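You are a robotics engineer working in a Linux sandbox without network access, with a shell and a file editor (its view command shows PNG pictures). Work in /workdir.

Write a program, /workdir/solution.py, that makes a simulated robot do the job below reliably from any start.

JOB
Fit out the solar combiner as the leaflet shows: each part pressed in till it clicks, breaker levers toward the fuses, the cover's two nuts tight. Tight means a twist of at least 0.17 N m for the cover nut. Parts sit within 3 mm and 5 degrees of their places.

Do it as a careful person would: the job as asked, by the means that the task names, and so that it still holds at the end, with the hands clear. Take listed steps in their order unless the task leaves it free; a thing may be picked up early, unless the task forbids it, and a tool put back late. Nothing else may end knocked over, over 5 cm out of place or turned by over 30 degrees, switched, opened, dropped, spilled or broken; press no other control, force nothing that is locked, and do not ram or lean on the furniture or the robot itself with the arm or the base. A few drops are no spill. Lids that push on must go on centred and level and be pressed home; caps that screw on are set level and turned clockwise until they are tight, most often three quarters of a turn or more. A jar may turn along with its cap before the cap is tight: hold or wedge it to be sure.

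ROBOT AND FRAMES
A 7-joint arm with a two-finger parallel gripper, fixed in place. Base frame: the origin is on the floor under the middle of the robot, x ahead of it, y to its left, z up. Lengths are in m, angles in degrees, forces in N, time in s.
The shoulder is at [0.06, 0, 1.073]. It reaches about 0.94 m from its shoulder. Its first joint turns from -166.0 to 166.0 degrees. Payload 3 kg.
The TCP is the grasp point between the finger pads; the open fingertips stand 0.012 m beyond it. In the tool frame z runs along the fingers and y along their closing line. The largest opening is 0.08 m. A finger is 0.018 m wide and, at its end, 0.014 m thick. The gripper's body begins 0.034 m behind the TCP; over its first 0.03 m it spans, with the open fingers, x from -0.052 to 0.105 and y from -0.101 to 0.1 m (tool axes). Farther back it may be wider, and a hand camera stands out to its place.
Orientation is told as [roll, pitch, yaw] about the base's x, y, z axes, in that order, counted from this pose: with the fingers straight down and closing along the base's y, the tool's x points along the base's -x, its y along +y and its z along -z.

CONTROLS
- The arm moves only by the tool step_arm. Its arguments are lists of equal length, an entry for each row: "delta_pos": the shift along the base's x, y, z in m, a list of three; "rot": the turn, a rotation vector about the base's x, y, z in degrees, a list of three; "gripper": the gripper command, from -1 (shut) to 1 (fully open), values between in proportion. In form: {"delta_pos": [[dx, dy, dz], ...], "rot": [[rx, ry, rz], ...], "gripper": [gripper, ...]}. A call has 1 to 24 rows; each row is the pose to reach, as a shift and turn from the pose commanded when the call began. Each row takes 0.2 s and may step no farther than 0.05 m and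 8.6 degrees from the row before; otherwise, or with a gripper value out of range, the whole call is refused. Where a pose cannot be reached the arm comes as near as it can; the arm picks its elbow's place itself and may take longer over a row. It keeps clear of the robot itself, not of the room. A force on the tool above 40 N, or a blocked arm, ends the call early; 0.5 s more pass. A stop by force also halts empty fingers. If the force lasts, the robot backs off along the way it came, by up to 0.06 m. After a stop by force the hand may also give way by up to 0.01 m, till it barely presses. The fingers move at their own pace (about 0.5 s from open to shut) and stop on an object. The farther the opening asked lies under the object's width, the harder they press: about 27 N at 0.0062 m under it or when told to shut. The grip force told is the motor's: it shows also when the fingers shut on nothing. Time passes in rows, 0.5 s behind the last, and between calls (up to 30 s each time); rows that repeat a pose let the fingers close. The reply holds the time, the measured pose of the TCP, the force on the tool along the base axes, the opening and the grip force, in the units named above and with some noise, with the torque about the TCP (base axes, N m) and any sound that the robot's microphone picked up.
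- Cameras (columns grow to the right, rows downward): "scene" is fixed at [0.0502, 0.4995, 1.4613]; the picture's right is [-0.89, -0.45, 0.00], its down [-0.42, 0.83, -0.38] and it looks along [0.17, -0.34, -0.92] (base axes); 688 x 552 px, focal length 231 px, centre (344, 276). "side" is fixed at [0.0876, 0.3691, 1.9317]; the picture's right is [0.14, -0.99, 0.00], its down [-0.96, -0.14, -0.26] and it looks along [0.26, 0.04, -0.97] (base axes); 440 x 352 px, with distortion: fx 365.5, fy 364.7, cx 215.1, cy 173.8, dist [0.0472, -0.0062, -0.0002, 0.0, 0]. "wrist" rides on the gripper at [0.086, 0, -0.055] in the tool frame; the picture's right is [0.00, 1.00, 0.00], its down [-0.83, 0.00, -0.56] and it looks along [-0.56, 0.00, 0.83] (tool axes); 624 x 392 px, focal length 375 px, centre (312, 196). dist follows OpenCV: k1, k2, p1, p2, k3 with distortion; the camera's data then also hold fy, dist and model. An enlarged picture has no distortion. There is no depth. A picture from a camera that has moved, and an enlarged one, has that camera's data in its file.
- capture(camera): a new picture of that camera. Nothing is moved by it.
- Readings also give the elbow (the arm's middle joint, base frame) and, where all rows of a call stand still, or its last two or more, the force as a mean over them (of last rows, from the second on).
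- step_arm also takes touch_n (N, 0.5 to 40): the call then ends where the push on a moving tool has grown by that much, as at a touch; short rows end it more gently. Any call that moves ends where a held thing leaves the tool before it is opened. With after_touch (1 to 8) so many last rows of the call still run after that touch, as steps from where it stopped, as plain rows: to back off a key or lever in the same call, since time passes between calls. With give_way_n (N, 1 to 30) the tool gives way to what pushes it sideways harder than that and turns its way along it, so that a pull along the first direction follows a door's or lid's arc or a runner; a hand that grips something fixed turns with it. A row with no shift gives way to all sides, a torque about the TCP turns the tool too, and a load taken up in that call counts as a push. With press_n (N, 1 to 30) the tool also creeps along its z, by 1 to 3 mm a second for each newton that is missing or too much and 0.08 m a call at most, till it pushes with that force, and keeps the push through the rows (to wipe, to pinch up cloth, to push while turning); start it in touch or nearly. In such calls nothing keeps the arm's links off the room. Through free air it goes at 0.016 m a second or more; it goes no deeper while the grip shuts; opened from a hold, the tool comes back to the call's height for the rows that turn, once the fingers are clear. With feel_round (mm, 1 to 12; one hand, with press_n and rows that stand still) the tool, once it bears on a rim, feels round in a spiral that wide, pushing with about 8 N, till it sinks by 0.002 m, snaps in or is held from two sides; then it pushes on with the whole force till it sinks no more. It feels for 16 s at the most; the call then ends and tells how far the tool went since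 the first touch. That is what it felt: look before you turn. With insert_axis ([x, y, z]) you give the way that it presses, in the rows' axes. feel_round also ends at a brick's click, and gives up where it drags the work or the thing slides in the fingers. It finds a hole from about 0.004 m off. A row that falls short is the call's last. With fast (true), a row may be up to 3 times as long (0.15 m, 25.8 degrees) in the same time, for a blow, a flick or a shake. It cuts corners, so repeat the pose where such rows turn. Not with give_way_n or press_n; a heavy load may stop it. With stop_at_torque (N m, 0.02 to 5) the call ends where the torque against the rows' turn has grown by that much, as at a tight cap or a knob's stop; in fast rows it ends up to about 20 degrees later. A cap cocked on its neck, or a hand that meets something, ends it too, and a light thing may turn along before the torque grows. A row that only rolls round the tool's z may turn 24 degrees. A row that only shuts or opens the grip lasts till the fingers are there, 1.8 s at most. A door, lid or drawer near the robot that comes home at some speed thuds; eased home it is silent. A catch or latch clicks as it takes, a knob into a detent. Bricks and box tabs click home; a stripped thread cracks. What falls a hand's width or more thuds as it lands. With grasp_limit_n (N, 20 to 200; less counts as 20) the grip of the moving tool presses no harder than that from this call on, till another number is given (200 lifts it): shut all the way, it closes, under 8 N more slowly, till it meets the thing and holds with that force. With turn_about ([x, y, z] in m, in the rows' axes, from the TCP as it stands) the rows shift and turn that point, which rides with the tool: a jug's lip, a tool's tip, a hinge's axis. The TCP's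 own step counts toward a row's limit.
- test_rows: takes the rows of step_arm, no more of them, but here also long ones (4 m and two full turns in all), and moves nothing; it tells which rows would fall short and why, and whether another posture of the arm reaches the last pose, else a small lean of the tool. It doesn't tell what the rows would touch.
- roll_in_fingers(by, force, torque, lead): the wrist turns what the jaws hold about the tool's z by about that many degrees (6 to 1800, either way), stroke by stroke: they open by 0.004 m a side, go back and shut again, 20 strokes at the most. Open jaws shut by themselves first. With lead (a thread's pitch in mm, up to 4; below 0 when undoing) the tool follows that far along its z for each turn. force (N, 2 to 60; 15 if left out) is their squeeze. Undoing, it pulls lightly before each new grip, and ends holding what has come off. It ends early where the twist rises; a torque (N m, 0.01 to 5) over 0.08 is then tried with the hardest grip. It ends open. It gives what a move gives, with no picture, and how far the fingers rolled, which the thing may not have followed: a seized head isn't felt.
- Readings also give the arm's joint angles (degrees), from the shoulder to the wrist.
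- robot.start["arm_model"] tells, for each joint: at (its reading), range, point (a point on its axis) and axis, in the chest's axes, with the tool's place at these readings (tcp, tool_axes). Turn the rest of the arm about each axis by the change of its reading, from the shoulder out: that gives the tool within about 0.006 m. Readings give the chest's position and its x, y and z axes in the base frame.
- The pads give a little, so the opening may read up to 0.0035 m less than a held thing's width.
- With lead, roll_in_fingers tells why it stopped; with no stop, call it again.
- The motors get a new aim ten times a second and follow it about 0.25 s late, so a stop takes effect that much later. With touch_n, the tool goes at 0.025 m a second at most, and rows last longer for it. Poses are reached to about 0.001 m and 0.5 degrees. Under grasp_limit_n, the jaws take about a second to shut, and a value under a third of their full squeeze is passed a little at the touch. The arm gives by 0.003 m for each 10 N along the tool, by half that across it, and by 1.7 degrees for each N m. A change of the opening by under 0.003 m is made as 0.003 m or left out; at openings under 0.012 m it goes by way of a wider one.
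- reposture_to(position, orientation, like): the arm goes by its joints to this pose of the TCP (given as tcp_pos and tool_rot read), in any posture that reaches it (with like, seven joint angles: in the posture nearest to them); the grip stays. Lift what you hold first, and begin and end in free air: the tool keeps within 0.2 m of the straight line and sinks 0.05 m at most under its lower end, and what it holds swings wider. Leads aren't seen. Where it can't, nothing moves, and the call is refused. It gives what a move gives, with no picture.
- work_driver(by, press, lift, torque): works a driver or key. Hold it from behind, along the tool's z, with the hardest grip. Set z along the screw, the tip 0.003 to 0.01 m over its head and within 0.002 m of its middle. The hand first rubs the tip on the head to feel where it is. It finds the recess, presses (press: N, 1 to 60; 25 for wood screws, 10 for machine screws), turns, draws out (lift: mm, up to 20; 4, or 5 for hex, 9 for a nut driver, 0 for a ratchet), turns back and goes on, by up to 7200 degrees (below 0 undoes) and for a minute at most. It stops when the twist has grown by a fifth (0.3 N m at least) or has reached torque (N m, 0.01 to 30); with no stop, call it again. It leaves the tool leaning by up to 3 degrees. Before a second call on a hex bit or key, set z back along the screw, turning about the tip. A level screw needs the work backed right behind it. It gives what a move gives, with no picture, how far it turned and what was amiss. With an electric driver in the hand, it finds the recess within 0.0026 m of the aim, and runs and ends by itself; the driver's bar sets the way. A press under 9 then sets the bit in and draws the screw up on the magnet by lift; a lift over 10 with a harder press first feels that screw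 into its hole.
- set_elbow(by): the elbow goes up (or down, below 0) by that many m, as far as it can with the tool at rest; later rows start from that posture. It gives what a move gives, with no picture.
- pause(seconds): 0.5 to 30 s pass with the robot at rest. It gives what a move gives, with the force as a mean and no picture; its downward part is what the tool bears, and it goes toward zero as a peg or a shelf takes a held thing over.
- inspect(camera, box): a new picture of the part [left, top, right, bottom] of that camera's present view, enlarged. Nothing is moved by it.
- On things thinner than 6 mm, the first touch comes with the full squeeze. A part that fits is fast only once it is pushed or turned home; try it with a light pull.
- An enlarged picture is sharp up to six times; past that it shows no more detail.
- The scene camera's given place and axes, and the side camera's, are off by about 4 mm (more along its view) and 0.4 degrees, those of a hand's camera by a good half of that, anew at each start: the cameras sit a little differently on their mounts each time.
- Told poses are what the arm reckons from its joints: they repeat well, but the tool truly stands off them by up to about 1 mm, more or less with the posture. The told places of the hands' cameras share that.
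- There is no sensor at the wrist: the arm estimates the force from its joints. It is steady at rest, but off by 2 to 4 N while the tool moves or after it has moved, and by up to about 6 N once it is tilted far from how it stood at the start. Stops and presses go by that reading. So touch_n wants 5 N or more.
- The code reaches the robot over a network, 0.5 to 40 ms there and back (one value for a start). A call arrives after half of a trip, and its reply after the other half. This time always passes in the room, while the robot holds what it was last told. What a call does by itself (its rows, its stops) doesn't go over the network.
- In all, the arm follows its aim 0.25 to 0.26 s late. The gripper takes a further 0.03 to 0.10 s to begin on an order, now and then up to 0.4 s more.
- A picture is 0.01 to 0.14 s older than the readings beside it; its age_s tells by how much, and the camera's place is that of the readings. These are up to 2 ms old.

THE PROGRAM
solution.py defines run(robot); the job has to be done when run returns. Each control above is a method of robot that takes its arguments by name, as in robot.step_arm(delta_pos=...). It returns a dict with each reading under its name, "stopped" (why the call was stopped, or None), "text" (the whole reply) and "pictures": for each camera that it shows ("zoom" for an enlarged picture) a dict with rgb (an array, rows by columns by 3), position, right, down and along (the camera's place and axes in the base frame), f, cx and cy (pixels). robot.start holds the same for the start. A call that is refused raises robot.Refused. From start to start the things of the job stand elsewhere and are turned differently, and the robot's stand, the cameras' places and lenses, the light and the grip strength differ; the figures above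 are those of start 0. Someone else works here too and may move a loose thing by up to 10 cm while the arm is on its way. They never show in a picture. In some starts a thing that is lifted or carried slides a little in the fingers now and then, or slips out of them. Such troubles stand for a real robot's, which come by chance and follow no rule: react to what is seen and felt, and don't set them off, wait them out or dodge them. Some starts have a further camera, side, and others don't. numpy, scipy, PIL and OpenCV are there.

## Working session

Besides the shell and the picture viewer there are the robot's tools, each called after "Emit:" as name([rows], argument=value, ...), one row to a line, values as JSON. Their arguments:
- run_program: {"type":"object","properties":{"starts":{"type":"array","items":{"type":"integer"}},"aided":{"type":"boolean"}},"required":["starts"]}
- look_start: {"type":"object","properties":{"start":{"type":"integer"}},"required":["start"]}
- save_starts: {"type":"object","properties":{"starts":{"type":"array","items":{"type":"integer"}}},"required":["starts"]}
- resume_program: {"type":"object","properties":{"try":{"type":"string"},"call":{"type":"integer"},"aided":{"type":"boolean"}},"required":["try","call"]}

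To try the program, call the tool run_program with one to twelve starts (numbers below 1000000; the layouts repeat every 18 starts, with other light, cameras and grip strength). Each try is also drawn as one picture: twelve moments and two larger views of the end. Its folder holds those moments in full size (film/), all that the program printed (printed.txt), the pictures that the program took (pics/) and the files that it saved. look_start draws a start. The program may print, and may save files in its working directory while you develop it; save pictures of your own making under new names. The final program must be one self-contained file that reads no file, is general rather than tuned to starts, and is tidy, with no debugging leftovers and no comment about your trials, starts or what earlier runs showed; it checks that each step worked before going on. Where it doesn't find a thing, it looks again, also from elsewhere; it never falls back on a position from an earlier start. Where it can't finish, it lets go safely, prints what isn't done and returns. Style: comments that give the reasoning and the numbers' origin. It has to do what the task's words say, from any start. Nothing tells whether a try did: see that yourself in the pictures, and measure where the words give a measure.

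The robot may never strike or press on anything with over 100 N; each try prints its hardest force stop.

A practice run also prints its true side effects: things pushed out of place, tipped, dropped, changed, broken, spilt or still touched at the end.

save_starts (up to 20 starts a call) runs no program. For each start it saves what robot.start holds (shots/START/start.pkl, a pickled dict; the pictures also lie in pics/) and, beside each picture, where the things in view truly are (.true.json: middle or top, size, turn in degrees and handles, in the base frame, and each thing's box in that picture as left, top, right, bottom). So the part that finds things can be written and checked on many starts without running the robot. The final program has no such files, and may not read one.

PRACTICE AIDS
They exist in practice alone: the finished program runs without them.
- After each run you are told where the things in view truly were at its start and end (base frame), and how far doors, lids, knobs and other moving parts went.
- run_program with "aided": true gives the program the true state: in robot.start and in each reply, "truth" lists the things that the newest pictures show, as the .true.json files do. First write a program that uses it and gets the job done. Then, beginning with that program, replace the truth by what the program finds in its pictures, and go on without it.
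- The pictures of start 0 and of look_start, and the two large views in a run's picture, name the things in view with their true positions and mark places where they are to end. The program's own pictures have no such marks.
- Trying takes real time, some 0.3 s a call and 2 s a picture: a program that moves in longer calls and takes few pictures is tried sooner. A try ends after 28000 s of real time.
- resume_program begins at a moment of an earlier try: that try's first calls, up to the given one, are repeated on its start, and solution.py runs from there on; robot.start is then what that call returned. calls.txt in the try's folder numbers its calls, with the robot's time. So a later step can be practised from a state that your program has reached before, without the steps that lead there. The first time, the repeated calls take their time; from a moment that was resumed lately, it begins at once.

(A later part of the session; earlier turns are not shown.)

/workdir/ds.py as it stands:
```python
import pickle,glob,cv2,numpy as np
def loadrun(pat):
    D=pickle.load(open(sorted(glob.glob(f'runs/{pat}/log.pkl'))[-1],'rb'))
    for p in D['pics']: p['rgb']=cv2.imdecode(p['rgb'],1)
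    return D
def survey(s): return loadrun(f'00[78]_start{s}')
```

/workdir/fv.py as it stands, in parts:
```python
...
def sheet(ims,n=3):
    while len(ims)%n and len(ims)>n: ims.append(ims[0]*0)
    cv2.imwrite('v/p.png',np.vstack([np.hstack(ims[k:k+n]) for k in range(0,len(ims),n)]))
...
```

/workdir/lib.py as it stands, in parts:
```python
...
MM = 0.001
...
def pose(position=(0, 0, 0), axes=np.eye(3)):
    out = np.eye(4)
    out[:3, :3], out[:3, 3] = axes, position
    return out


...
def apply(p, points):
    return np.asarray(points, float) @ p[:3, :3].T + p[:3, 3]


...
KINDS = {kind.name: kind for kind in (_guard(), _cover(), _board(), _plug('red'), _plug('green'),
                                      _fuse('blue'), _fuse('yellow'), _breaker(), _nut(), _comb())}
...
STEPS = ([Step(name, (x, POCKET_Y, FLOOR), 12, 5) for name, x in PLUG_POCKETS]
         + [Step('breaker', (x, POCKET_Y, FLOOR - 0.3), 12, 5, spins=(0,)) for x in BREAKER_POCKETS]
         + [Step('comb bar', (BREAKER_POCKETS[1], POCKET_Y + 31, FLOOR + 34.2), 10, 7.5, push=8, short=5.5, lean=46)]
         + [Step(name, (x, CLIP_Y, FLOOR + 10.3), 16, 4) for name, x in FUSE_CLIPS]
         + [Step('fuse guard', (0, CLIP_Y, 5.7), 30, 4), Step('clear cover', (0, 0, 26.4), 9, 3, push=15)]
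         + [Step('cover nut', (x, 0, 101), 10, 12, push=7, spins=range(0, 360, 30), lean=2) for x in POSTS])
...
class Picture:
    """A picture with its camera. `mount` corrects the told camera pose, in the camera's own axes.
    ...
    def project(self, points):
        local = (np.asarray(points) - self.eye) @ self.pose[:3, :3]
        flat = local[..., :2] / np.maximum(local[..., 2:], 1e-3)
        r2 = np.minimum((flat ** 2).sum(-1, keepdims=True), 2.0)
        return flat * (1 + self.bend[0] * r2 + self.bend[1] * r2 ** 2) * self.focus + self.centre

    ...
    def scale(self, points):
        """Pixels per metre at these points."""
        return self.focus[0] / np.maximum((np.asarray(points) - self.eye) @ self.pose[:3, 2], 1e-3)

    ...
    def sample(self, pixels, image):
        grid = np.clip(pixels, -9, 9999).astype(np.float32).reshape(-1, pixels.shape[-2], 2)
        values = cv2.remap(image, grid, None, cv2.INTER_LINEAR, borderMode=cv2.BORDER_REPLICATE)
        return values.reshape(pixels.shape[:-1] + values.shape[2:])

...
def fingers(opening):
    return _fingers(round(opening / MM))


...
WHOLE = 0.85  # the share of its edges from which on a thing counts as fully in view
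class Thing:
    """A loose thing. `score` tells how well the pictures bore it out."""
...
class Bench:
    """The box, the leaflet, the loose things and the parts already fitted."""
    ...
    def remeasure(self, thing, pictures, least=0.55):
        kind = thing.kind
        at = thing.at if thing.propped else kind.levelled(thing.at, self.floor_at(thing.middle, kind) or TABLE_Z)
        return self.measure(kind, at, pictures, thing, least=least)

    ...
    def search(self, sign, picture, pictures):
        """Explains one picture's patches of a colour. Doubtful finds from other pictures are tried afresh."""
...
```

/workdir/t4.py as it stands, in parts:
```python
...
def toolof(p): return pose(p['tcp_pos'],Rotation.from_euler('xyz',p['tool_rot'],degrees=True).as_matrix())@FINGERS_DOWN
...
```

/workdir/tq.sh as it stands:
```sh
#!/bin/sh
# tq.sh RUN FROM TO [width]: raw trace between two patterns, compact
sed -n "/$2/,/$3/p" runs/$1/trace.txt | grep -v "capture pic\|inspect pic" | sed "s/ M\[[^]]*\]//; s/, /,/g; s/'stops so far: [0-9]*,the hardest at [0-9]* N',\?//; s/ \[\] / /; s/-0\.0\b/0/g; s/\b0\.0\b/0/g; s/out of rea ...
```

```bash
cd /workdir && for s in 0 1 2 3 5 6 7 8 10 11 12 13; do echo "--$s: $(sed -n '/=====/,$p' runs/017_start$s/trace.txt | grep -E "^## (=====|TROUBLE|LOST|HUNT|LAYDOWN|ROOM|FELT|PUSHED|grip.*SLID)|force on the tool passed" | awk '/=====/{h=$3;next}{printf "[%s]%s; ",h,substr($0,3,75)}' | sed 's/TROUBLE //g; s/, /,/g' | cut -c1-900)"; done
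```

```text
--0: [1] grip 0.68 0.79 SLID [-4.8,-0.0,0.9][0.2,15.1,0.1] true-est [-1.8,-1.5; [1] the green plug is not where it was; [6] PUSHED 1.6 True; [10] FELT [-0.1,0.2,-1.0][0.1,0.6,-0.6] True; [11] grip 0.22 0.79 SLID [-0.9,0.4,-18.2][0.4,1.6,-0.1] true-est [0.5,0.2,; [11] the part slipped out of the fingers; [11] LOST at [-291.0,138.0,13.0]; [11] the fingers missed the fuse guard; 
--1: [6] PUSHED 0.8 True; [12] grip 0.35 0.82 SLID [0.5,0.1,-5.2][0.0,-0.3,0.0] true-est [0.3,0.0,-; 
--2: [0] grip 0.7 0.82 SLID [0.1,-0.0,4.7][-0.1,-2.5,0.4] true-est [0.2,4.5,-; [2] grip 0.71 0.82 SLID [-0.1,0.0,4.5][0.0,2.4,0.0] true-est [-0.4,4.1,-; [2] grip 0.61 0.84 SLID [13.7,0.0,6.1][-0.0,-15.8,0.1] true-est [3.4,6.5,; [2] LAYDOWN -6 [252.0,606.4,750.8][90.2,-52.1,91.2]; [2] grip 0.18 0.96 SLID [-0.8,0.0,-6.4][-0.0,3.5,-0.2] true-est [-3.4,1.0; [2] LAYDOWN -3 [252.0,606.4,750.8][90.3,-51.9,90.9]; [2] grip 0.76 0.96 SLID [0.0,0.4,0.5][0.3,3.7,-0.1] true-est [0.4,0.3,-0; [2] FELT [2.2,0.7,-0.9][0.7,0.2,0.3] False; [2] PUSHED -0.2 False; [2] PUSHED -0.1 False; [6] PUSHED 1.2 True; [9] FELT [-0.0,-0.8,-0.8][2.1,-0.8,-0.6] True; 
--3: [6] grip 0.61 0.97 SLID [-0.0,-16.9,1.4][-45.3,0.1,-0.1] true-est [2.5,-5; [6] LAYDOWN 45 [561.4,116.2,746.2][-90.3,0.0,-0.1]; [6] grip 0.73 0.97 SLID [0.0,0.2,0.7][0.4,-0.1,0.0] true-est [-3.0,3.1,4; [6] grip 0.74 0.97 SLID [0.0,-0.0,-0.2][-0.0,-0.0,-0.0] true-est [-3.1,3.; [6] the comb bar is not where it was; [6] PUSHED 1.6 True; [7] the fingers missed the blue fuse; [8]42] t578.2  (1,[0.0,0.0,0.0])  z0.7636 F[2.5,0.9,-0.2] M[-0.23,0.11,; [8] stopped in row 1: the force on the tool passed its limit at 40 N (; [14] there is no viewpoint within reach; [14] there is no viewpoint within reach; [14] there is no viewpoint within reach; [14] there is no viewpoint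 within reach; [14] the hand stopped 22 mm and 0 degrees short; [14] the hand stopped 25 mm and 0 degrees short; [14] the hand stopped 27 mm and 0 degrees short; [14] the hand stopped 25 mm and 0 degrees short; 
--5: [0] the fingers missed the red plug; [6] PUSHED 1.3 True; [12] ROOM cover nut inf; [13] the nut does not get tight; [13] LOST at [-102.0,-2.0,102.0]; [13] HUNT cover nut (0.66,'[-103.0,0.5,99.4][2.6,-0.2,90.0]','true-est [0; [13] the part slipped out of the fingers; [13] LOST at [-103.0,0.0,125.0]; [13] HUNT cover nut (0.65,'[-102.5,0.7,99.0][1.4,-1.2,90.0]','true-est [-; [13] the part slipped out of the fingers; [13] LOST at [-102.0,-1.0,125.0]; [13] HUNT cover nut (0.66,'[-102.8,0.4,99.4][1.6,-0.6,90.0]','true-est [0; [13]23] t1014.3  (3,[-0.0,0.1,25.0])  z0.8639 F[1.5,-0.8,-0.5] M[-0.02,0.; [13] stopped in row 3: the force on the tool passed its limit at 40 N (; [13] the part slipped out of the fingers; [13] LOST at [-102.0,-1.0,124.0]; [13] HUNT cover nut (0.67,'[-102.8,0.8,99.2][2.0,-1.1,90.0]','true-est [0; [13]39] t1043.3  (3,[0.0,0.0,25.0])  z0.8642 F[3.4,1.0,-1.9] M[0.29,0.19,; 
--6: [1] grip 0.69 0.83 SLID [-5.1,-0.1,1.4][0.1,17.9,-0.1] true-est [-2.1,-3.; [1] the green plug is not where it was; [6] PUSHED 1.0 True; [7] FELT [-0.1,0.3,-1.5][1.5,-0.3,0.0] True; 
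--7: [0] grip 0.79 0.92 SLID [-0.1,-0.3,-0.3][0.0,-3.2,-0.1] true-est [-0.9,1.; [3] FELT [0.5,0.7,-0.4][1.0,0.0,0.2] True; [6] PUSHED 0.8 True; [9] FELT [-0.1,-0.5,-1.5][0.8,-0.6,0.0] True; [10] FELT [-0.0,0.3,-1.0][0.8,-1.0,-0.3] True; 
--8: [5] FELT [-2.4,0.5,-0.9][1.3,1.7,-0.6] True; [6] PUSHED 1.1 True; [11] the fingers met something on the way to the fuse guard; [14] the nut does not get tight; [14] LOST at [103.0,-1.0,106.0]; [14] HUNT cover nut (0.66,'[103.1,0.1,99.2][1.1,-0.3,45.0]','true-est [0.; [14]96] t1197.0  (3,[-0.1,0.1,25.0])  z0.8686 F[-5.0,-3.2,11.7] M[0.52,0.; [14] stopped in row 3: the force on the tool passed its limit at 40 N (; [14] the hand stopped 17 mm and 1 degrees short; [14] the part slipped out of the fingers; [14] LOST at [103.0,-3.0,128.0]; [14] HUNT cover nut (0.65,'[103.0,0.4,99.2][1.8,-0.3,45.0]','true-est [0.; [14] the hand stopped 13 mm and 1 degrees short; [14] the part slipped out of the fingers; [14] LOST at [105.0,-1.0,132.0]; [14] HUNT cover nut (0.66,'[103.3,0.3,99.4][1.4,-1.0,45.0]','true-est [-0; [14]30] t1253.0  (3,[0.1,-0.0,25.0])  z0.8634 F[2.4,-1.4,0.0] M[0.36,-0.1; [14] stoppe
--10: [2] grip 0.65 0.76 SLID [-1.1,0.4,1.0][0.5,-1.0,-0.2] true-est [0.4,-0.5,; [4] FELT [-0.1,-0.4,-0.2][0.4,0.0,-0.1] True; [5] grip 0.69 0.86 SLID [0.9,0.4,-3.8][0.4,-0.0,-0.0] true-est [-0.2,-0.2; [5] FELT [-0.1,0.1,0.5][1.5,-0.7,-0.5] False; [5] PUSHED -0.6 True; [6] grip 0.42 0.53 SLID [0.4,-10.0,1.6][-13.2,-0.6,-0.0] true-est [-0.5,4; [6] the comb bar has slid too far in the fingers; [6] LAYDOWN 36 [585.8,216.5,745.9][-80.0,-46.8,47.4]; [6] grip 0.63 0.75 SLID [0.1,7.1,0.7][8.3,0.1,-0.2] true-est [-0.8,-0.2,; [6] grip 0.5 0.65 SLID [-0.0,21.0,11.0][37.1,0.1,-0.3] true-est [-2.2,5.0; [6] LAYDOWN -30 [577.7,245.9,746.2][-27.3,-102.7,116.1]; [6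] the comb bar is not where it was; [6] grip 0.51 0.62 SLID [6.0,-2.7,-0.4][-2.6,-9.2,-9.2] true-est [3.4,-1.; [6] LAYDOWN 3 [588.4,230.6,750.8][-57.5,-79.7,68.8]; [6] grip 0.64 0.92 SLID [-0.1,5.6,5.5][13.4,0.5,-0.7] true-est [-1.6,0.8,; [6] LAYDOW
--11: [6] PUSHED 1.1 True; [7] the hand stopped 14 mm and 5 degrees short; [7] the hand stopped 11 mm and 1 degrees short; [7] the hand stopped 23 mm and 1 degrees short; [7] the hand stopped 21 mm and 0 degrees short; [7] the hand stopped 25 mm and 1 degrees short; [7] the hand stopped 15 mm and 0 degrees short; [7] the hand stopped 18 mm and 1 degrees short; [7] the hand stopped 19 mm and 0 degrees short; 
--12: [1] grip 0.85 0.96 SLID [0.2,-0.1,1.3][-0.1,-2.5,0.1] true-est [1.5,0.8,; [2] grip 0.83 0.97 SLID [0.3,0.4,0.5][0.1,2.3,0.3] true-est [2.3,0.2,0.4; [5] FELT [-0.1,0.1,-0.8][0.0,0.0,0.3] True; [6] the comb bar cannot be reached; [6] the comb bar cannot be reached; [6] the comb bar cannot be reached; [6] the comb bar cannot be reached; [6] the comb bar cannot be reached; [6] the comb bar cannot be reached; [6] the comb bar cannot be reached; [6] the comb bar cannot be reached; 
--13: [6] PUSHED 0.3 True; [9] FELT [-0.0,0.0,-1.3][-0.5,-0.6,-0.3] True; [14] the fingers missed the cover nut; [14] the cover nut does not come to lie as needed; [14] the cover nut does not come to lie as needed; [14] the cover nut does not come to lie as needed; [14] the cover nut does not come to lie as needed; [14] the cover nut does not come to lie as needed; [14] the cover nut does not come to lie as needed; [14] the cover nut does not come to lie as needed; 
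```

```bash
cd /workdir && sh tq.sh 017_start2 "===== 2" "===== 3" 200 | sed 's/||.*//' | tail -24 | head -19; echo; sh tq.sh 017_start3 "===== 7" "===== 9" 200 | sed 's/||.*//' | grep -B7 -A3 "passed its limit" | head -14;  sh tq.sh 017_start3 "===== 7" "===== 8" 200 | grep "^##" | head -8
```

```text
[195] t338.4  (14,[-0.1,0.2,-27.0]) {'touch_n': 26} F[1.3,-0.7,-0.3] w0.0445 g42.0 ["stopped in row 14: TOUCH] 
## down [-0.4,-0.1,-0.3][0.1,0.4,0] False
[196] t356.3  (5,[0,0,0]) {'press_n': 30,'feel_round': 2.5,'insert_axis': [0,0,-1]} F[-1.3,-1.2,2.9] w0.0445 g42.0 ['the tool went since the first touch: [-0.0018,0.0013,-0.0005]','stopped in row 5: i
## FELT [2.2,0.7,-0.9][0.7,0.2,0.3] False
[197] t357.2  (1,[0,0,0])  F[0.5,-0.8,-0.5] w0.0554 g0.0  
[198] t358.8  (5,[0,0,60.0])  F[-0.6,-0.7,-0.3] w0.0554 g0.0  
[199] t359.9  (3,[-1.5,0.2,-8.2])  F[0.4,-1.0,1.0] w0.0 g30.3  
[200] t360.8  (2,[-0.1,0,-14.7])  F[-0.6,-0.6,0] w0.0 g30.4  
[201] t361.6  (1,[0.4,0,-0.1])  F[-0.2,0,-0.5] w0.0 g30.4  
[202] t362.3  (1,[0.1,0.3,-0.1])  F[0.4,-0.9,-0.3] w0.0 g30.8  
[203] t363.0  (1,[0.4,0.1,-0.1])  F[0.1,-1.0,0.8] w0.0 g30.3  
[204] t366.3  (14,[-1.1,-0.5,-27.1]) {'touch_n': 30} F[-4.2,-6.7,25.6] w0.0 g30.6  
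[205] t367.6  (4,[0,0,62.0])  F[0,-0.6,0] w0.0 g29.9  
## PUSHED -0.2 False
[206] t368.8  (3,[0.6,0.3,-20.4])  F[0.1,-0.2,2.2] w0.0 g30.0  
[207] t369.7  (2,[-0.6,-0.1,-14.3])  F[0.8,-1.4,1.1] w0.0 g29.9  
[208] t370.4  (1,[0.7,0.1,0.1])  F[-0.1,-0.6,0.7] w0.0 g30.7  
[209] t371.2  (1,[-0.2,-0.1,0.1])  F[0,-1.0,0.8] w0.0 g30.1  
[210] t371.9  (1,[0,0.2,-0.1])  F[-0.4,0.2,0.2] w0.0 g30.6  

## move yellow fuse 0 0 14 True from [-367.0,-114.0,15.0]
[337] t570.8  (20,[-0.8,-8.5,-84.3])  F[2.2,-0.1,-0.8] w0.0279 g0.0  
[338] t572.1  (4,[-0.4,-1.3,-14.1])  F[0.6,2.2,-0.4] w0.0279 g0.1  
[339] t573.6 set_elbow  {'by': 0.15} F[1.3,0.5,0.7] w0.0279 g0.0 ['OOR: row 1'] 
## hover (0.71,'[-0.7,-1.1,-0.4][-0.8,0.1,-0.2]','T [0.2,-0.4,0.3] z 0.755 yaw -32.0')
## two views 0.6 0.61 1.0
[341] t577.4  (15,[1.2,0.9,-74.6]) {'touch_n': 8} F[1.5,0.2,1.1] w0.0279 g0.0  
[342] t578.2  (1,[0,0,0])  F[2.5,0.9,-0.2] w0.0128 g34.5 ['stopped in row 1: the force on the tool passed its limit at 40 N (the readings are from after the stop)] 
## TROUBLE stopped in row 1: the force on the tool passed its limit at 40 N (the readings are from after the stop)
[343] t579.5  (1,[0,0,0])  F[2.3,0.9,0] w0.0187 g0.0 
[344] t581.0  (5,[0,0,70.0])  F[2.1,0,-2.3] w0.0187 g0.1 
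[345] t585.7  (20,[-4.5,-86.9,126.8])  F[0.6,0.3,-1.6] w0.0796 g0.0 
## ===== 7 blue fuse 510
## examined blue fuse [(0.65,'T [0.3,0.5,0.3] z 0.755 yaw -32.0')]
## move blue fuse -1 0 14 True from [-411.0,-123.0,15.0]
## hover (0.7,'[-0.4,-0.3,0][-1.5,0,-0.2]','T [0,0.1,0.3] z 0.755 yaw -32.0')
## two views 0.64 0.65 2.1
## TROUBLE the fingers missed the blue fuse
## examined blue fuse [(0.83,'T [0.7,-0.1,0.8] z 0.755 yaw -32.0')]
## move blue fuse 0 0 14 True from [-328.0,-104.0,14.0]
```

```bash
cd /workdir && sh tq.sh 017_start2 "===== 2" "===== 3" 260 | sed 's/||.*//' | tail -36 | head -14; sh tq.sh 017_start10 "===== 6" "===== 7" 150 | grep "^##" | grep -v "two views\|^## box"; grep -h "touch_n': 26" runs/017_start*/trace.txt | grep -c snap;  grep -h "^## down" runs/017_start*/trace.txt | awk '{print $NF}' | sort | uniq -c
```

```text
## grip 0.76 0.96 SLID [0,0.4,0.5][0.3,3.7,-0.1] T [0.4,0.3,0] z 0.792 yaw -160.0
[186] t330.0  (14,[175.6,-104.0,28.3])  F[0,0.3,-0.3] w0.0445 g41.8  
## grip 0.94 0.94  [-0.2,-0.3,-0.2][-0.1,0.5,0.1] T [0.5,0.3,0] z 0.82 yaw 135.0
## box 0.93 [-0.3,0,-0.1][0,0,-0.1]
[188] t331.1  (2,[-0.8,0,-19.6])  F[-0.1,-0.8,0.2] w0.0445 g41.6  
[189] t331.8  (1,[0.3,-0.5,-0.2])  F[-0.9,-0.4,0.9] w0.0445 g41.7  
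[190] t332.5  (1,[-0.5,0.4,-0.1])  F[-0.8,-0.4,0.5] w0.0445 g42.5  
[191] t333.2  (1,[0.2,-0.6,0])  F[-0.4,-0.4,0.2] w0.0445 g42.1  
## grip 0.95 0.95  [-0.1,0,-0.2][0,0.5,0] T [0.9,-0.3,1.0] z 0.801 yaw 135.0
## box 0.95 [-0.2,0,-0.3][0,0,-0.1]
[193] t334.1  (1,[-0.2,0.2,-1.9])  F[0,-0.3,0.2] w0.0445 g41.5  
[194] t334.8  (1,[-0.2,0.3,-0.3])  F[0,-0.4,-0.1] w0.0445 g42.4  
[195] t338.4  (14,[-0.1,0.2,-27.0]) {'touch_n': 26} F[1.3,-0.7,-0.3] w0.0445 g42.0 ["stopped in row 14: TOUCH] 
## down [-0.4,-0.1,-0.3][0.1,0.4,0] False
## ===== 6 comb bar 456
## examined comb bar [(0.59,'T [-0.1,-1.2,0.2] z 0.746 yaw 128.0')]
## move comb bar 0 0 20 False from [1.0,143.0,6.0]
## hover (0.73,'[0.2,0.5,-1.4][0.1,-0.6,0.1]','T [0.1,0.3,0.6] z 0.746 yaw 128.0')
## grip 0.84 0.84  [0,-0.9,-0.5][-1.2,-0.1,0.2] T [-0.3,-0.1,-0.4] z 0.771 yaw 128.0
## grip 0.69 0.69  [0,3.3,0.1][6.9,-0.2,0.4] T [-0.3,-0.5,0.4] z 0.765 yaw 8.0
## move comb bar 50 -40 20 True from [245.0,-100.0,6.0]
## hover (0.76,'[-0.6,0.2,-0.2][0.5,0,0]','T [0.7,-1.4,0] z 0.746 yaw 8.0')
## grip 0.89 0.89  [-0.1,0.6,0.6][1.1,-0.5,0.2] T [0.3,-1.1,0.6] z 0.769 yaw 8.0
## grip 0.9 0.9  [0.3,0.7,2.1][0.4,-0.5,-0.1] T [-0.4,-1.0,-0.1] z 0.848 yaw 135.0
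## grip 0.42 0.53 SLID [0.4,-10.0,1.6][-13.2,-0.6,0] T [-0.5,4.8,0.5] z 0.827 yaw 135.0
## TROUBLE the comb bar has slid too far in the fingers
## LAYDOWN 36 [585.8,216.5,745.9][-80.0,-46.8,47.4]
## grip 0.63 0.75 SLID [0.1,7.1,0.7][8.3,0.1,-0.2] T [-0.8,-0.2,-1.3] z 0.761 yaw -120.0
## grip 0.76 0.76  [0,0.4,-0.1][0.9,0,-0.1] T [-1.8,-0.6,-1.1] z 0.765 yaw -120.0
## examined comb bar [(0.63,'T [-0.1,-1.3,0.1] z 0.746 yaw -119.0')]
## move comb bar 0 0 20 False from [245.0,-99.0,6.0]
## hover (0.75,'[0,0.4,-0.9][0.2,0.1,0]','T [-1.0,-1.6,0.5] z 0.746 yaw -119.0')
## grip 0.83 0.83  [0,-1.2,-0.9][-1.0,0.1,-0.2] T [-1.2,-1.0,0.2] z 0.771 yaw -121.0
## grip 0.5 0.65 SLID [0,21.0,11.0][37.1,0.1,-0.3] T [-2.2,5.0,8.3] z 0.766 yaw -20.0
## LAYDOWN -30 [577.7,245.9,746.2][-27.3,-102.7,116.1]
## grip 0.7 0.7  [0,0,0][0.7,0,-0.2] T [-0.3,0.5,9.9] z 0.779 yaw -31.0
## move comb bar 0 0 20 False from [245.0,-100.0,6.0]
## hover (0.18,'[-0.5,-0.1,-1.2][-0.4,-4.0,0.3]','T [-2.1,4.6,0] z 0.746 yaw -29.0')
## TROUBLE the comb bar is not where it was
## examined comb bar [(0.64,'T [-0.4,-2.4,0.3] z 0.746 yaw -29.0')]
## move comb bar -1 0 20 False from [245.0,-91.0,6.0]
## hover (0.76,'[0.7,0.2,-0.1][0.2,-0.6,-0.6]','T [0.1,-2.4,0.4] z 0.746 yaw -29.0')
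## grip 0.51 0.62 SLID [6.0,-2.7,-0.4][-2.6,-9.2,-9.2] T [3.4,-1.5,-1.0] z 0.771 yaw -29.0
## LAYDOWN 3 [588.4,230.6,750.8][-57.5,-79.7,68.8]
## grip 0.88 0.88  [0.3,-0.3,0][-0.9,-0.3,0.9] T [0.1,-3.9,-1.2] z 0.769 yaw -90.0
## examined comb bar [(0.61,'T [-0.1,-0.8,0] z 0.746 yaw -91.0')]
## move comb bar 0 0 20 False from [246.0,-101.0,6.0]
## hover (0.72,'[-0.1,-0.2,-0.7][-1.1,-0.3,0.2]','T [-0.7,-1.2,0.3] z 0.746 yaw -91.0')
## grip 0.88 0.88  [0,-1.2,-0.6][-1.8,0.1,-0.1] T [-1.1,-1.8,-0.1] z 0.772 yaw -91.0
## grip 0.64 0.92 SLID [-0.1,5.6,5.5][13.4,0.5,-0.7] T [-1.6,0.8,-10.9] z 0.754 yaw -11.0
## LAYDOWN -12 [588.6,227.1,749.3][-68.0,-68.3,69.1]
## grip 0.91 0.91  [-0.1,-0.6,-0.3][-0.8,0.1,-0.4] T [2.1,2.8,-10.9] z 0.759 yaw -90.0
## move comb bar 0 0 20 False from [245.0,-100.0,6.0]
## hover (0.22,'[1.6,-0.1,-1.7][-0.4,-1.1,-0.1]','T [3.3,2.9,0] z 0.746 yaw -90.0')
## TROUBLE the comb bar is not where it was
## examined comb bar [(0.54,'T [-1.1,-2.0,0.2] z 0.746 yaw -90.0')]
## move comb bar -1 0 20 False from [250.0,-93.0,6.0]
## hover (0.7,'[-0.4,0.1,0.1][0.3,-0.4,-0.1]','T [-1.5,-1.5,0.3] z 0.746 yaw -90.0')
## grip 0.9 0.9  [0,-1.1,-0.6][-1.5,0,0] T [-1.6,-1.3,0.4] z 0.772 yaw -89.0
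## grip 0.51 0.51  [0,0.5,-0.2][2.1,0,0] T [1.3,-1.4,0.5] z 0.766 yaw -10.0
## move comb bar 50 -40 20 True from [245.0,-100.0,6.0]
## hover (0.74,'[-0.7,0.1,1.1][0.3,-0.2,-0.2]','T [-0.3,-1.7,0] z 0.746 yaw -10.0')
## grip 0.89 0.89  [-0.9,0.4,0.3][1.3,0.6,0.2] T [0.2,-0.9,0.9] z 0.77 yaw -10.0
## grip 0.89 0.89  [-0.5,0.7,1.9][0.6,0.6,0] T [-0.5,-1.2,0] z 0.849 yaw 136.0
## grip 0.47 0.47  [0.2,0.6,1.8][2.0,0.2,-0.1] T [-0.8,-0.2,-0.2] z 0.827 yaw 136.0
## down [0,-0.3,5.1][0,-0.1,-0.2] False
## PUSHED 1.0 True
## left T [0.5,-1.1,0.6] z 0.813 yaw 136.0
## ===== 7 blue fuse 592
110
     50 False
    110 True
```

```bash
cd /workdir && sh tq.sh 017_start2 "===== 2" "===== 3" 130 | grep "^##" | grep -v "two views\|^## box" | head -24; sed -n '/===== 2/,/===== 3/p' runs/017_start2/trace.txt | grep "pic " | tail -1; cat pv.py
```

```text
## ===== 2 red plug 262
## examined red plug [(0.64,'T [-0.9,-0.6,0] z 0.749 yaw -168.0')]
## top 0.94 [0.3  0.32 0.99]
## move red plug 0 0 45 False from [25.0,148.0,9.0]
## hover (0.78,'[0.4,-0.1,0.7][0,-0.4,0.3]','T [-0.2,-0.6,0] z 0.749 yaw -168.0')
## grip 0.82 0.82  [0.8,0.3,-0.4][-0.1,-0.5,-0.3] T [-0.1,-0.1,-0.3] z 0.774 yaw -151.0
## grip 0.81 0.81  [0.7,0,-0.3][-0.2,-0.4,-0.1] T [0.5,-0.6,0.7] z 0.77 yaw 52.0
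## move red plug -20 70 45 False from [-220.0,-10.0,9.0]
## hover (0.76,'[-0.3,0.2,0][0.2,0.1,-0.1]','T [0.4,-1.1,0.3] z 0.749 yaw -128.0')
## grip 0.71 0.82 SLID [-0.1,0,4.5][0,2.4,0] T [-0.4,4.1,-0.5] z 0.774 yaw 80.0
## grip 0.61 0.84 SLID [13.7,0,6.1][0,-15.8,0.1] T [3.4,6.5,-9.4] z 0.783 yaw -160.0
## LAYDOWN -6 [252.0,606.4,750.8][90.2,-52.1,91.2]
## grip 0.7 0.7  [0.3,0,-0.4][0,-0.1,0] T [-6.4,1.6,-9.9] z 0.761 yaw 120.0
## move red plug 0 0 45 False from [-220.0,-10.0,9.0]
## hover (0.4,'[0.1,-1.7,1.2][-0.1,0.2,-0.1]','T [-9.7,1.9,-0.2] z 0.749 yaw -60.0')
## grip 0.18 0.96 SLID [-0.8,0,-6.4][0,3.5,-0.2] T [-3.4,1.0,-1.9] z 0.773 yaw 70.0
## LAYDOWN -3 [252.0,606.4,750.8][90.3,-51.9,90.9]
## grip 0.78 0.78  [0.1,0,0][0.1,-0.1,0] T [-2.5,0.4,-0.6] z 0.771 yaw -62.0
## move red plug 0 0 45 False from [-220.0,-10.0,9.0]
## hover (0.83,'[0.3,-0.6,-2.4][-0.4,-0.3,0.1]','T [-0.2,-0.6,-0.1] z 0.749 yaw -60.0')
## grip 0.69 0.69  [0.5,0,0.1][-0.4,-1.1,0.3] T [-0.2,-0.5,-0.5] z 0.774 yaw 130.0
## grip 0.74 0.74  [0.7,0,0.1][-0.5,-1.3,0] T [0.8,0,-0.9] z 0.768 yaw 24.0
## move red plug -20 70 45 False from [-220.0,-10.0,9.0]
## hover (0.72,'[0.8,0.8,0.6][1.1,-1.7,-0.1]','T [0.8,0.9,0] z 0.749 yaw -139.0')
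[213] capture pic 55
# pv.py RUN i j k ... -> v/p.png montage of the run's pictures
import sys,numpy as np,cv2
from ds import loadrun
D=loadrun(sys.argv[1]); ims=[]
for a in sys.argv[2:]:
    im=D['pics'][int(a)]['rgb'][...,::-1].copy(); im=cv2.resize(im,(624,392)); cv2.putText(im,a,(5,20),0,.7,(0,255,255),2); ims.append(im)
n=2 if len(ims)<=4 else 3
while len(ims)%n and len(ims)>1: ims.append(ims[0]*0)
cv2.imwrite('v/p.png',np.vstack([np.hstack(ims[k:k+n]) for k in range(0,len(ims),n)]))
```

```bash
cd /workdir && python3 - <<'EOF'
from t4 import *
D=loadrun('017_start2'); ims=[]
for k in (53,54,55):
    p=D['pics'][k]; im=cv2.resize(p['rgb'][...,::-1],None,fx=1,fy=1); ims.append(im)
    print([(t['name'],t.get('tilt'),t['centre']) for t in p['truth'] if 'plug' in t['name']])
cv2.imwrite('v/p.png',np.hstack(ims[1:]))
EOF
```

```text
[('red surge plug', 2, [0.409, 0.51, 0.783]), ('green surge plug', 2, [0.425, 0.495, 0.783]), ('red surge plug', 177, [0.441, 0.48, 0.82])]
[('red surge plug', 2, [0.409, 0.51, 0.783]), ('green surge plug', 2, [0.425, 0.495, 0.783]), ('red surge plug', 176, [0.44, 0.479, 0.801])]
[('red surge plug', 2, [0.409, 0.51, 0.783]), ('green surge plug', 2, [0.425, 0.495, 0.783]), ('red surge plug', 180, [0.439, 0.48, 0.783])]
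```

```bash
cd /workdir && python3 - <<'EOF'
from t4 import *
from fv import overlay,sheet
D=loadrun('017_start2'); ims=[]
F=[f for f in D['fits'] if f['kind']=='red plug']
k=[i for i,f in enumerate(F) if f['what']=='top'][1]
for f in F[k:k+15]:
    p=D['pics'][f['pic']]; P=Picture(p,D['mount']); K=KINDS['red plug']
    c=apply(f['after'],K.shape.middle); q=P.project(c); h=.045*P.scale(c); s=120/h
    M=np.array([[s,0,120-s*q[0]],[0,s,120-s*q[1]]]); im=cv2.warpAffine(p['rgb'][...,::-1].copy(),M,(240,240))
    a,b=[(M@np.r_[P.project(apply(f['after'],(0,0,z))),1]).astype(int) for z in (.027,.054)]
    cv2.arrowedLine(im,tuple(a.tolist()),tuple(b.tolist()),(0,255,0),1); cv2.putText(im,f"{f['what']} {f['pic']}",(3,16),0,.55,(0,255,255),2); ims.append(im)
sheet(ims,5)
EOF
```

```text
(no output)
```

View /workdir/v/p.png

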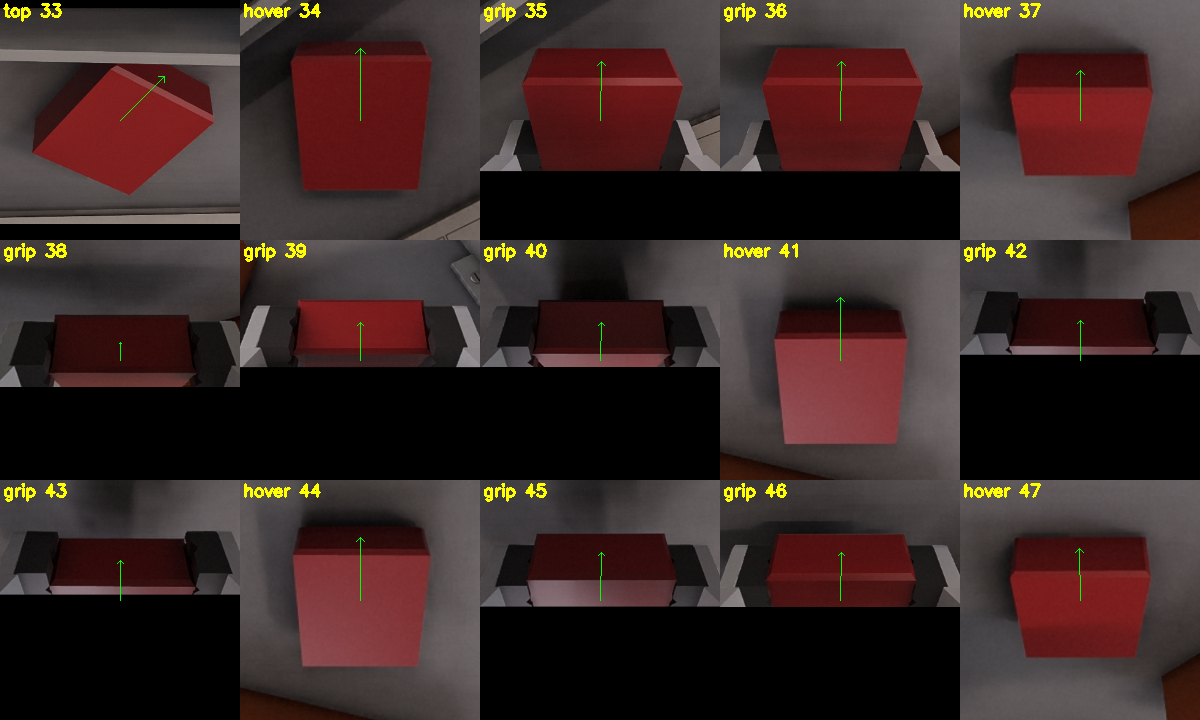

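```bash
cd /workdir && grep -m1 "^## box" runs/017_start3/trace.txt | cut -c70-700; grep -h "^## top" runs/01[57]_*/trace.txt | awk '{printf "%s ",$3}'; echo; python3 - <<'EOF'
from t4 import *
# how would find_top do on hover pictures?
import glob
out=[]
for r in sorted(glob.glob('runs/017_start*'))[:8]:
    D=loadrun(r[5:]); row=[]
    for f in D['fits']:
        if f['what']=='hover' and 'plug' in f['kind']:
            p=D['pics'][f['pic']]; P=Picture(p,D['mount'],None,[(fingers(p['width']),toolof(p))]); at=f['after']
            up=(P.eye-apply(at,(0,0,.027)))@at[:3,2]>0; z=54 if up else 0
            sight=P.eye-apply(at,(0,0,z*MM)); c=abs(sight@at[:3,2])/np.linalg.norm(sight)
            pts=apply(at,np.array(list(itertools.product(np.linspace(-6,6,9),np.linspace(-19,19,40),[z])))*MM)
            rgb=P.sample(P.project(pts),P.rgb/P.grey); w=(rgb.min(1)+4)/(rgb.max(1)+4); a,b=np.percentile(w,(92,15))
            row.append(f"{'T' if up else 'b'}{c:.1f}:{(a-b)/(1.03-b):.2f}")
    print(r[9:],' '.join(row))
EOF
```

```text
, -0.1, 0.0] [('fuse guard', 0.76), ('clear cover', 0.69), ('fuse board', 0.65), ('red plug', 0.58), ('red plug', 0.66), ('green plug', 0.68), ('breaker', 0.61), ('breaker', 0.77), ('breaker', 0.61), ('blue fuse', 0.64), ('blue fuse', 0.68), ('yellow fuse', 0.61), ('yellow fuse', 0.57), ('comb bar', 0.57), ('cover nut', 0.6), ('cover nut', 0.66)]
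0.8 0.84 0.92 0.84 0.04 0.16 0.04 0.02 0.09 0.84 0.81 0.85 0.91 0.84 0.84 0.15 0.03 0.84 0.09 0.05 0.02 0.08 0.04 0.02 0.01 0.01 0.88 0.6 0.74 0.07 0.91 0.94 0.89 0.9 0.06 0.89 0.04 0.85 0.92 0.04 0.62 0.86 0.06 0.92 0.09 0.87 0.12 0.09 0.88 
start0 T0.7:0.84 T0.8:0.93 b0.3:0.33 T0.0:0.48 T0.8:0.66 b0.3:0.16 T0.1:0.66 T0.8:0.87 T0.7:0.82 T0.8:0.93
start1 T0.5:0.82 T0.7:0.87 T0.8:0.91 b0.4:0.21 T0.1:0.82 T0.8:0.85 T0.7:0.83 T0.8:0.91
start10 T0.8:0.85 T0.7:0.89 T0.6:0.89 T0.7:0.70 T0.9:0.86 b0.4:0.23 T0.7:0.75 T0.8:0.82
start11 T0.4:0.81 T0.7:0.88 T0.8:0.89 b0.6:0.10 T0.1:0.77 T0.8:0.84 T0.5:0.82 T0.7:0.86 T0.8:0.86
start12 T0.1:0.11 T0.7:0.87 T0.8:0.92 T0.7:0.81 T0.8:0.68 T0.5:0.93 T0.1:0.84 T0.8:0.85
start13 T0.4:0.60 T0.8:0.91 T0.8:0.83 T0.7:0.77 T0.8:0.81 T0.4:0.88 T0.8:0.81 T0.8:0.88
start2 b0.3:0.13 T0.7:0.86 T0.8:0.91 T0.1:0.70 T0.8:0.88 T0.3:0.09 T0.7:0.04 T0.5:0.36 T0.5:0.06 T0.7:0.58 T0.8:0.16
start3 T0.4:0.90 T0.0:0.54 T0.8:0.89 b0.3:0.27 T0.0:0.25 T0.8:0.85 T0.7:0.92 T0.8:0.92
```

```bash
cd /workdir && python3 - <<'EOF'
from t4 import *
import re
D=loadrun('017_start3'); B=Bench(D['box']); K=KINDS['cover nut']
step={}; k=-1
for l in open('runs/017_start3/trace.txt'):
    if l.startswith('## ====='): k=int(l.split()[2])
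    m=re.search(r'pic (\d+)',l)
    if m: step[int(m[1])]=k
out=[]
for i,p in enumerate(D['pics']):
    if step[i]>12: break
    B.fitted=[Thing(s.kind,B.box@s.seats[0],.8) for s in STEPS[:max(0,step[i])]]
    th=Thing(K,pose((.498,.53,.74)),.7); P=Picture(p,D['mount'],None,[(fingers(p['width']),toolof(p))])
    f=B.remeasure(th,[P],WHOLE)
    if f: out.append(f"{step[i]}/{i}:{f[1]:.2f}")
print(' '.join(out))
EOF
```

```text
-1/7:0.68 1/24:0.40
```

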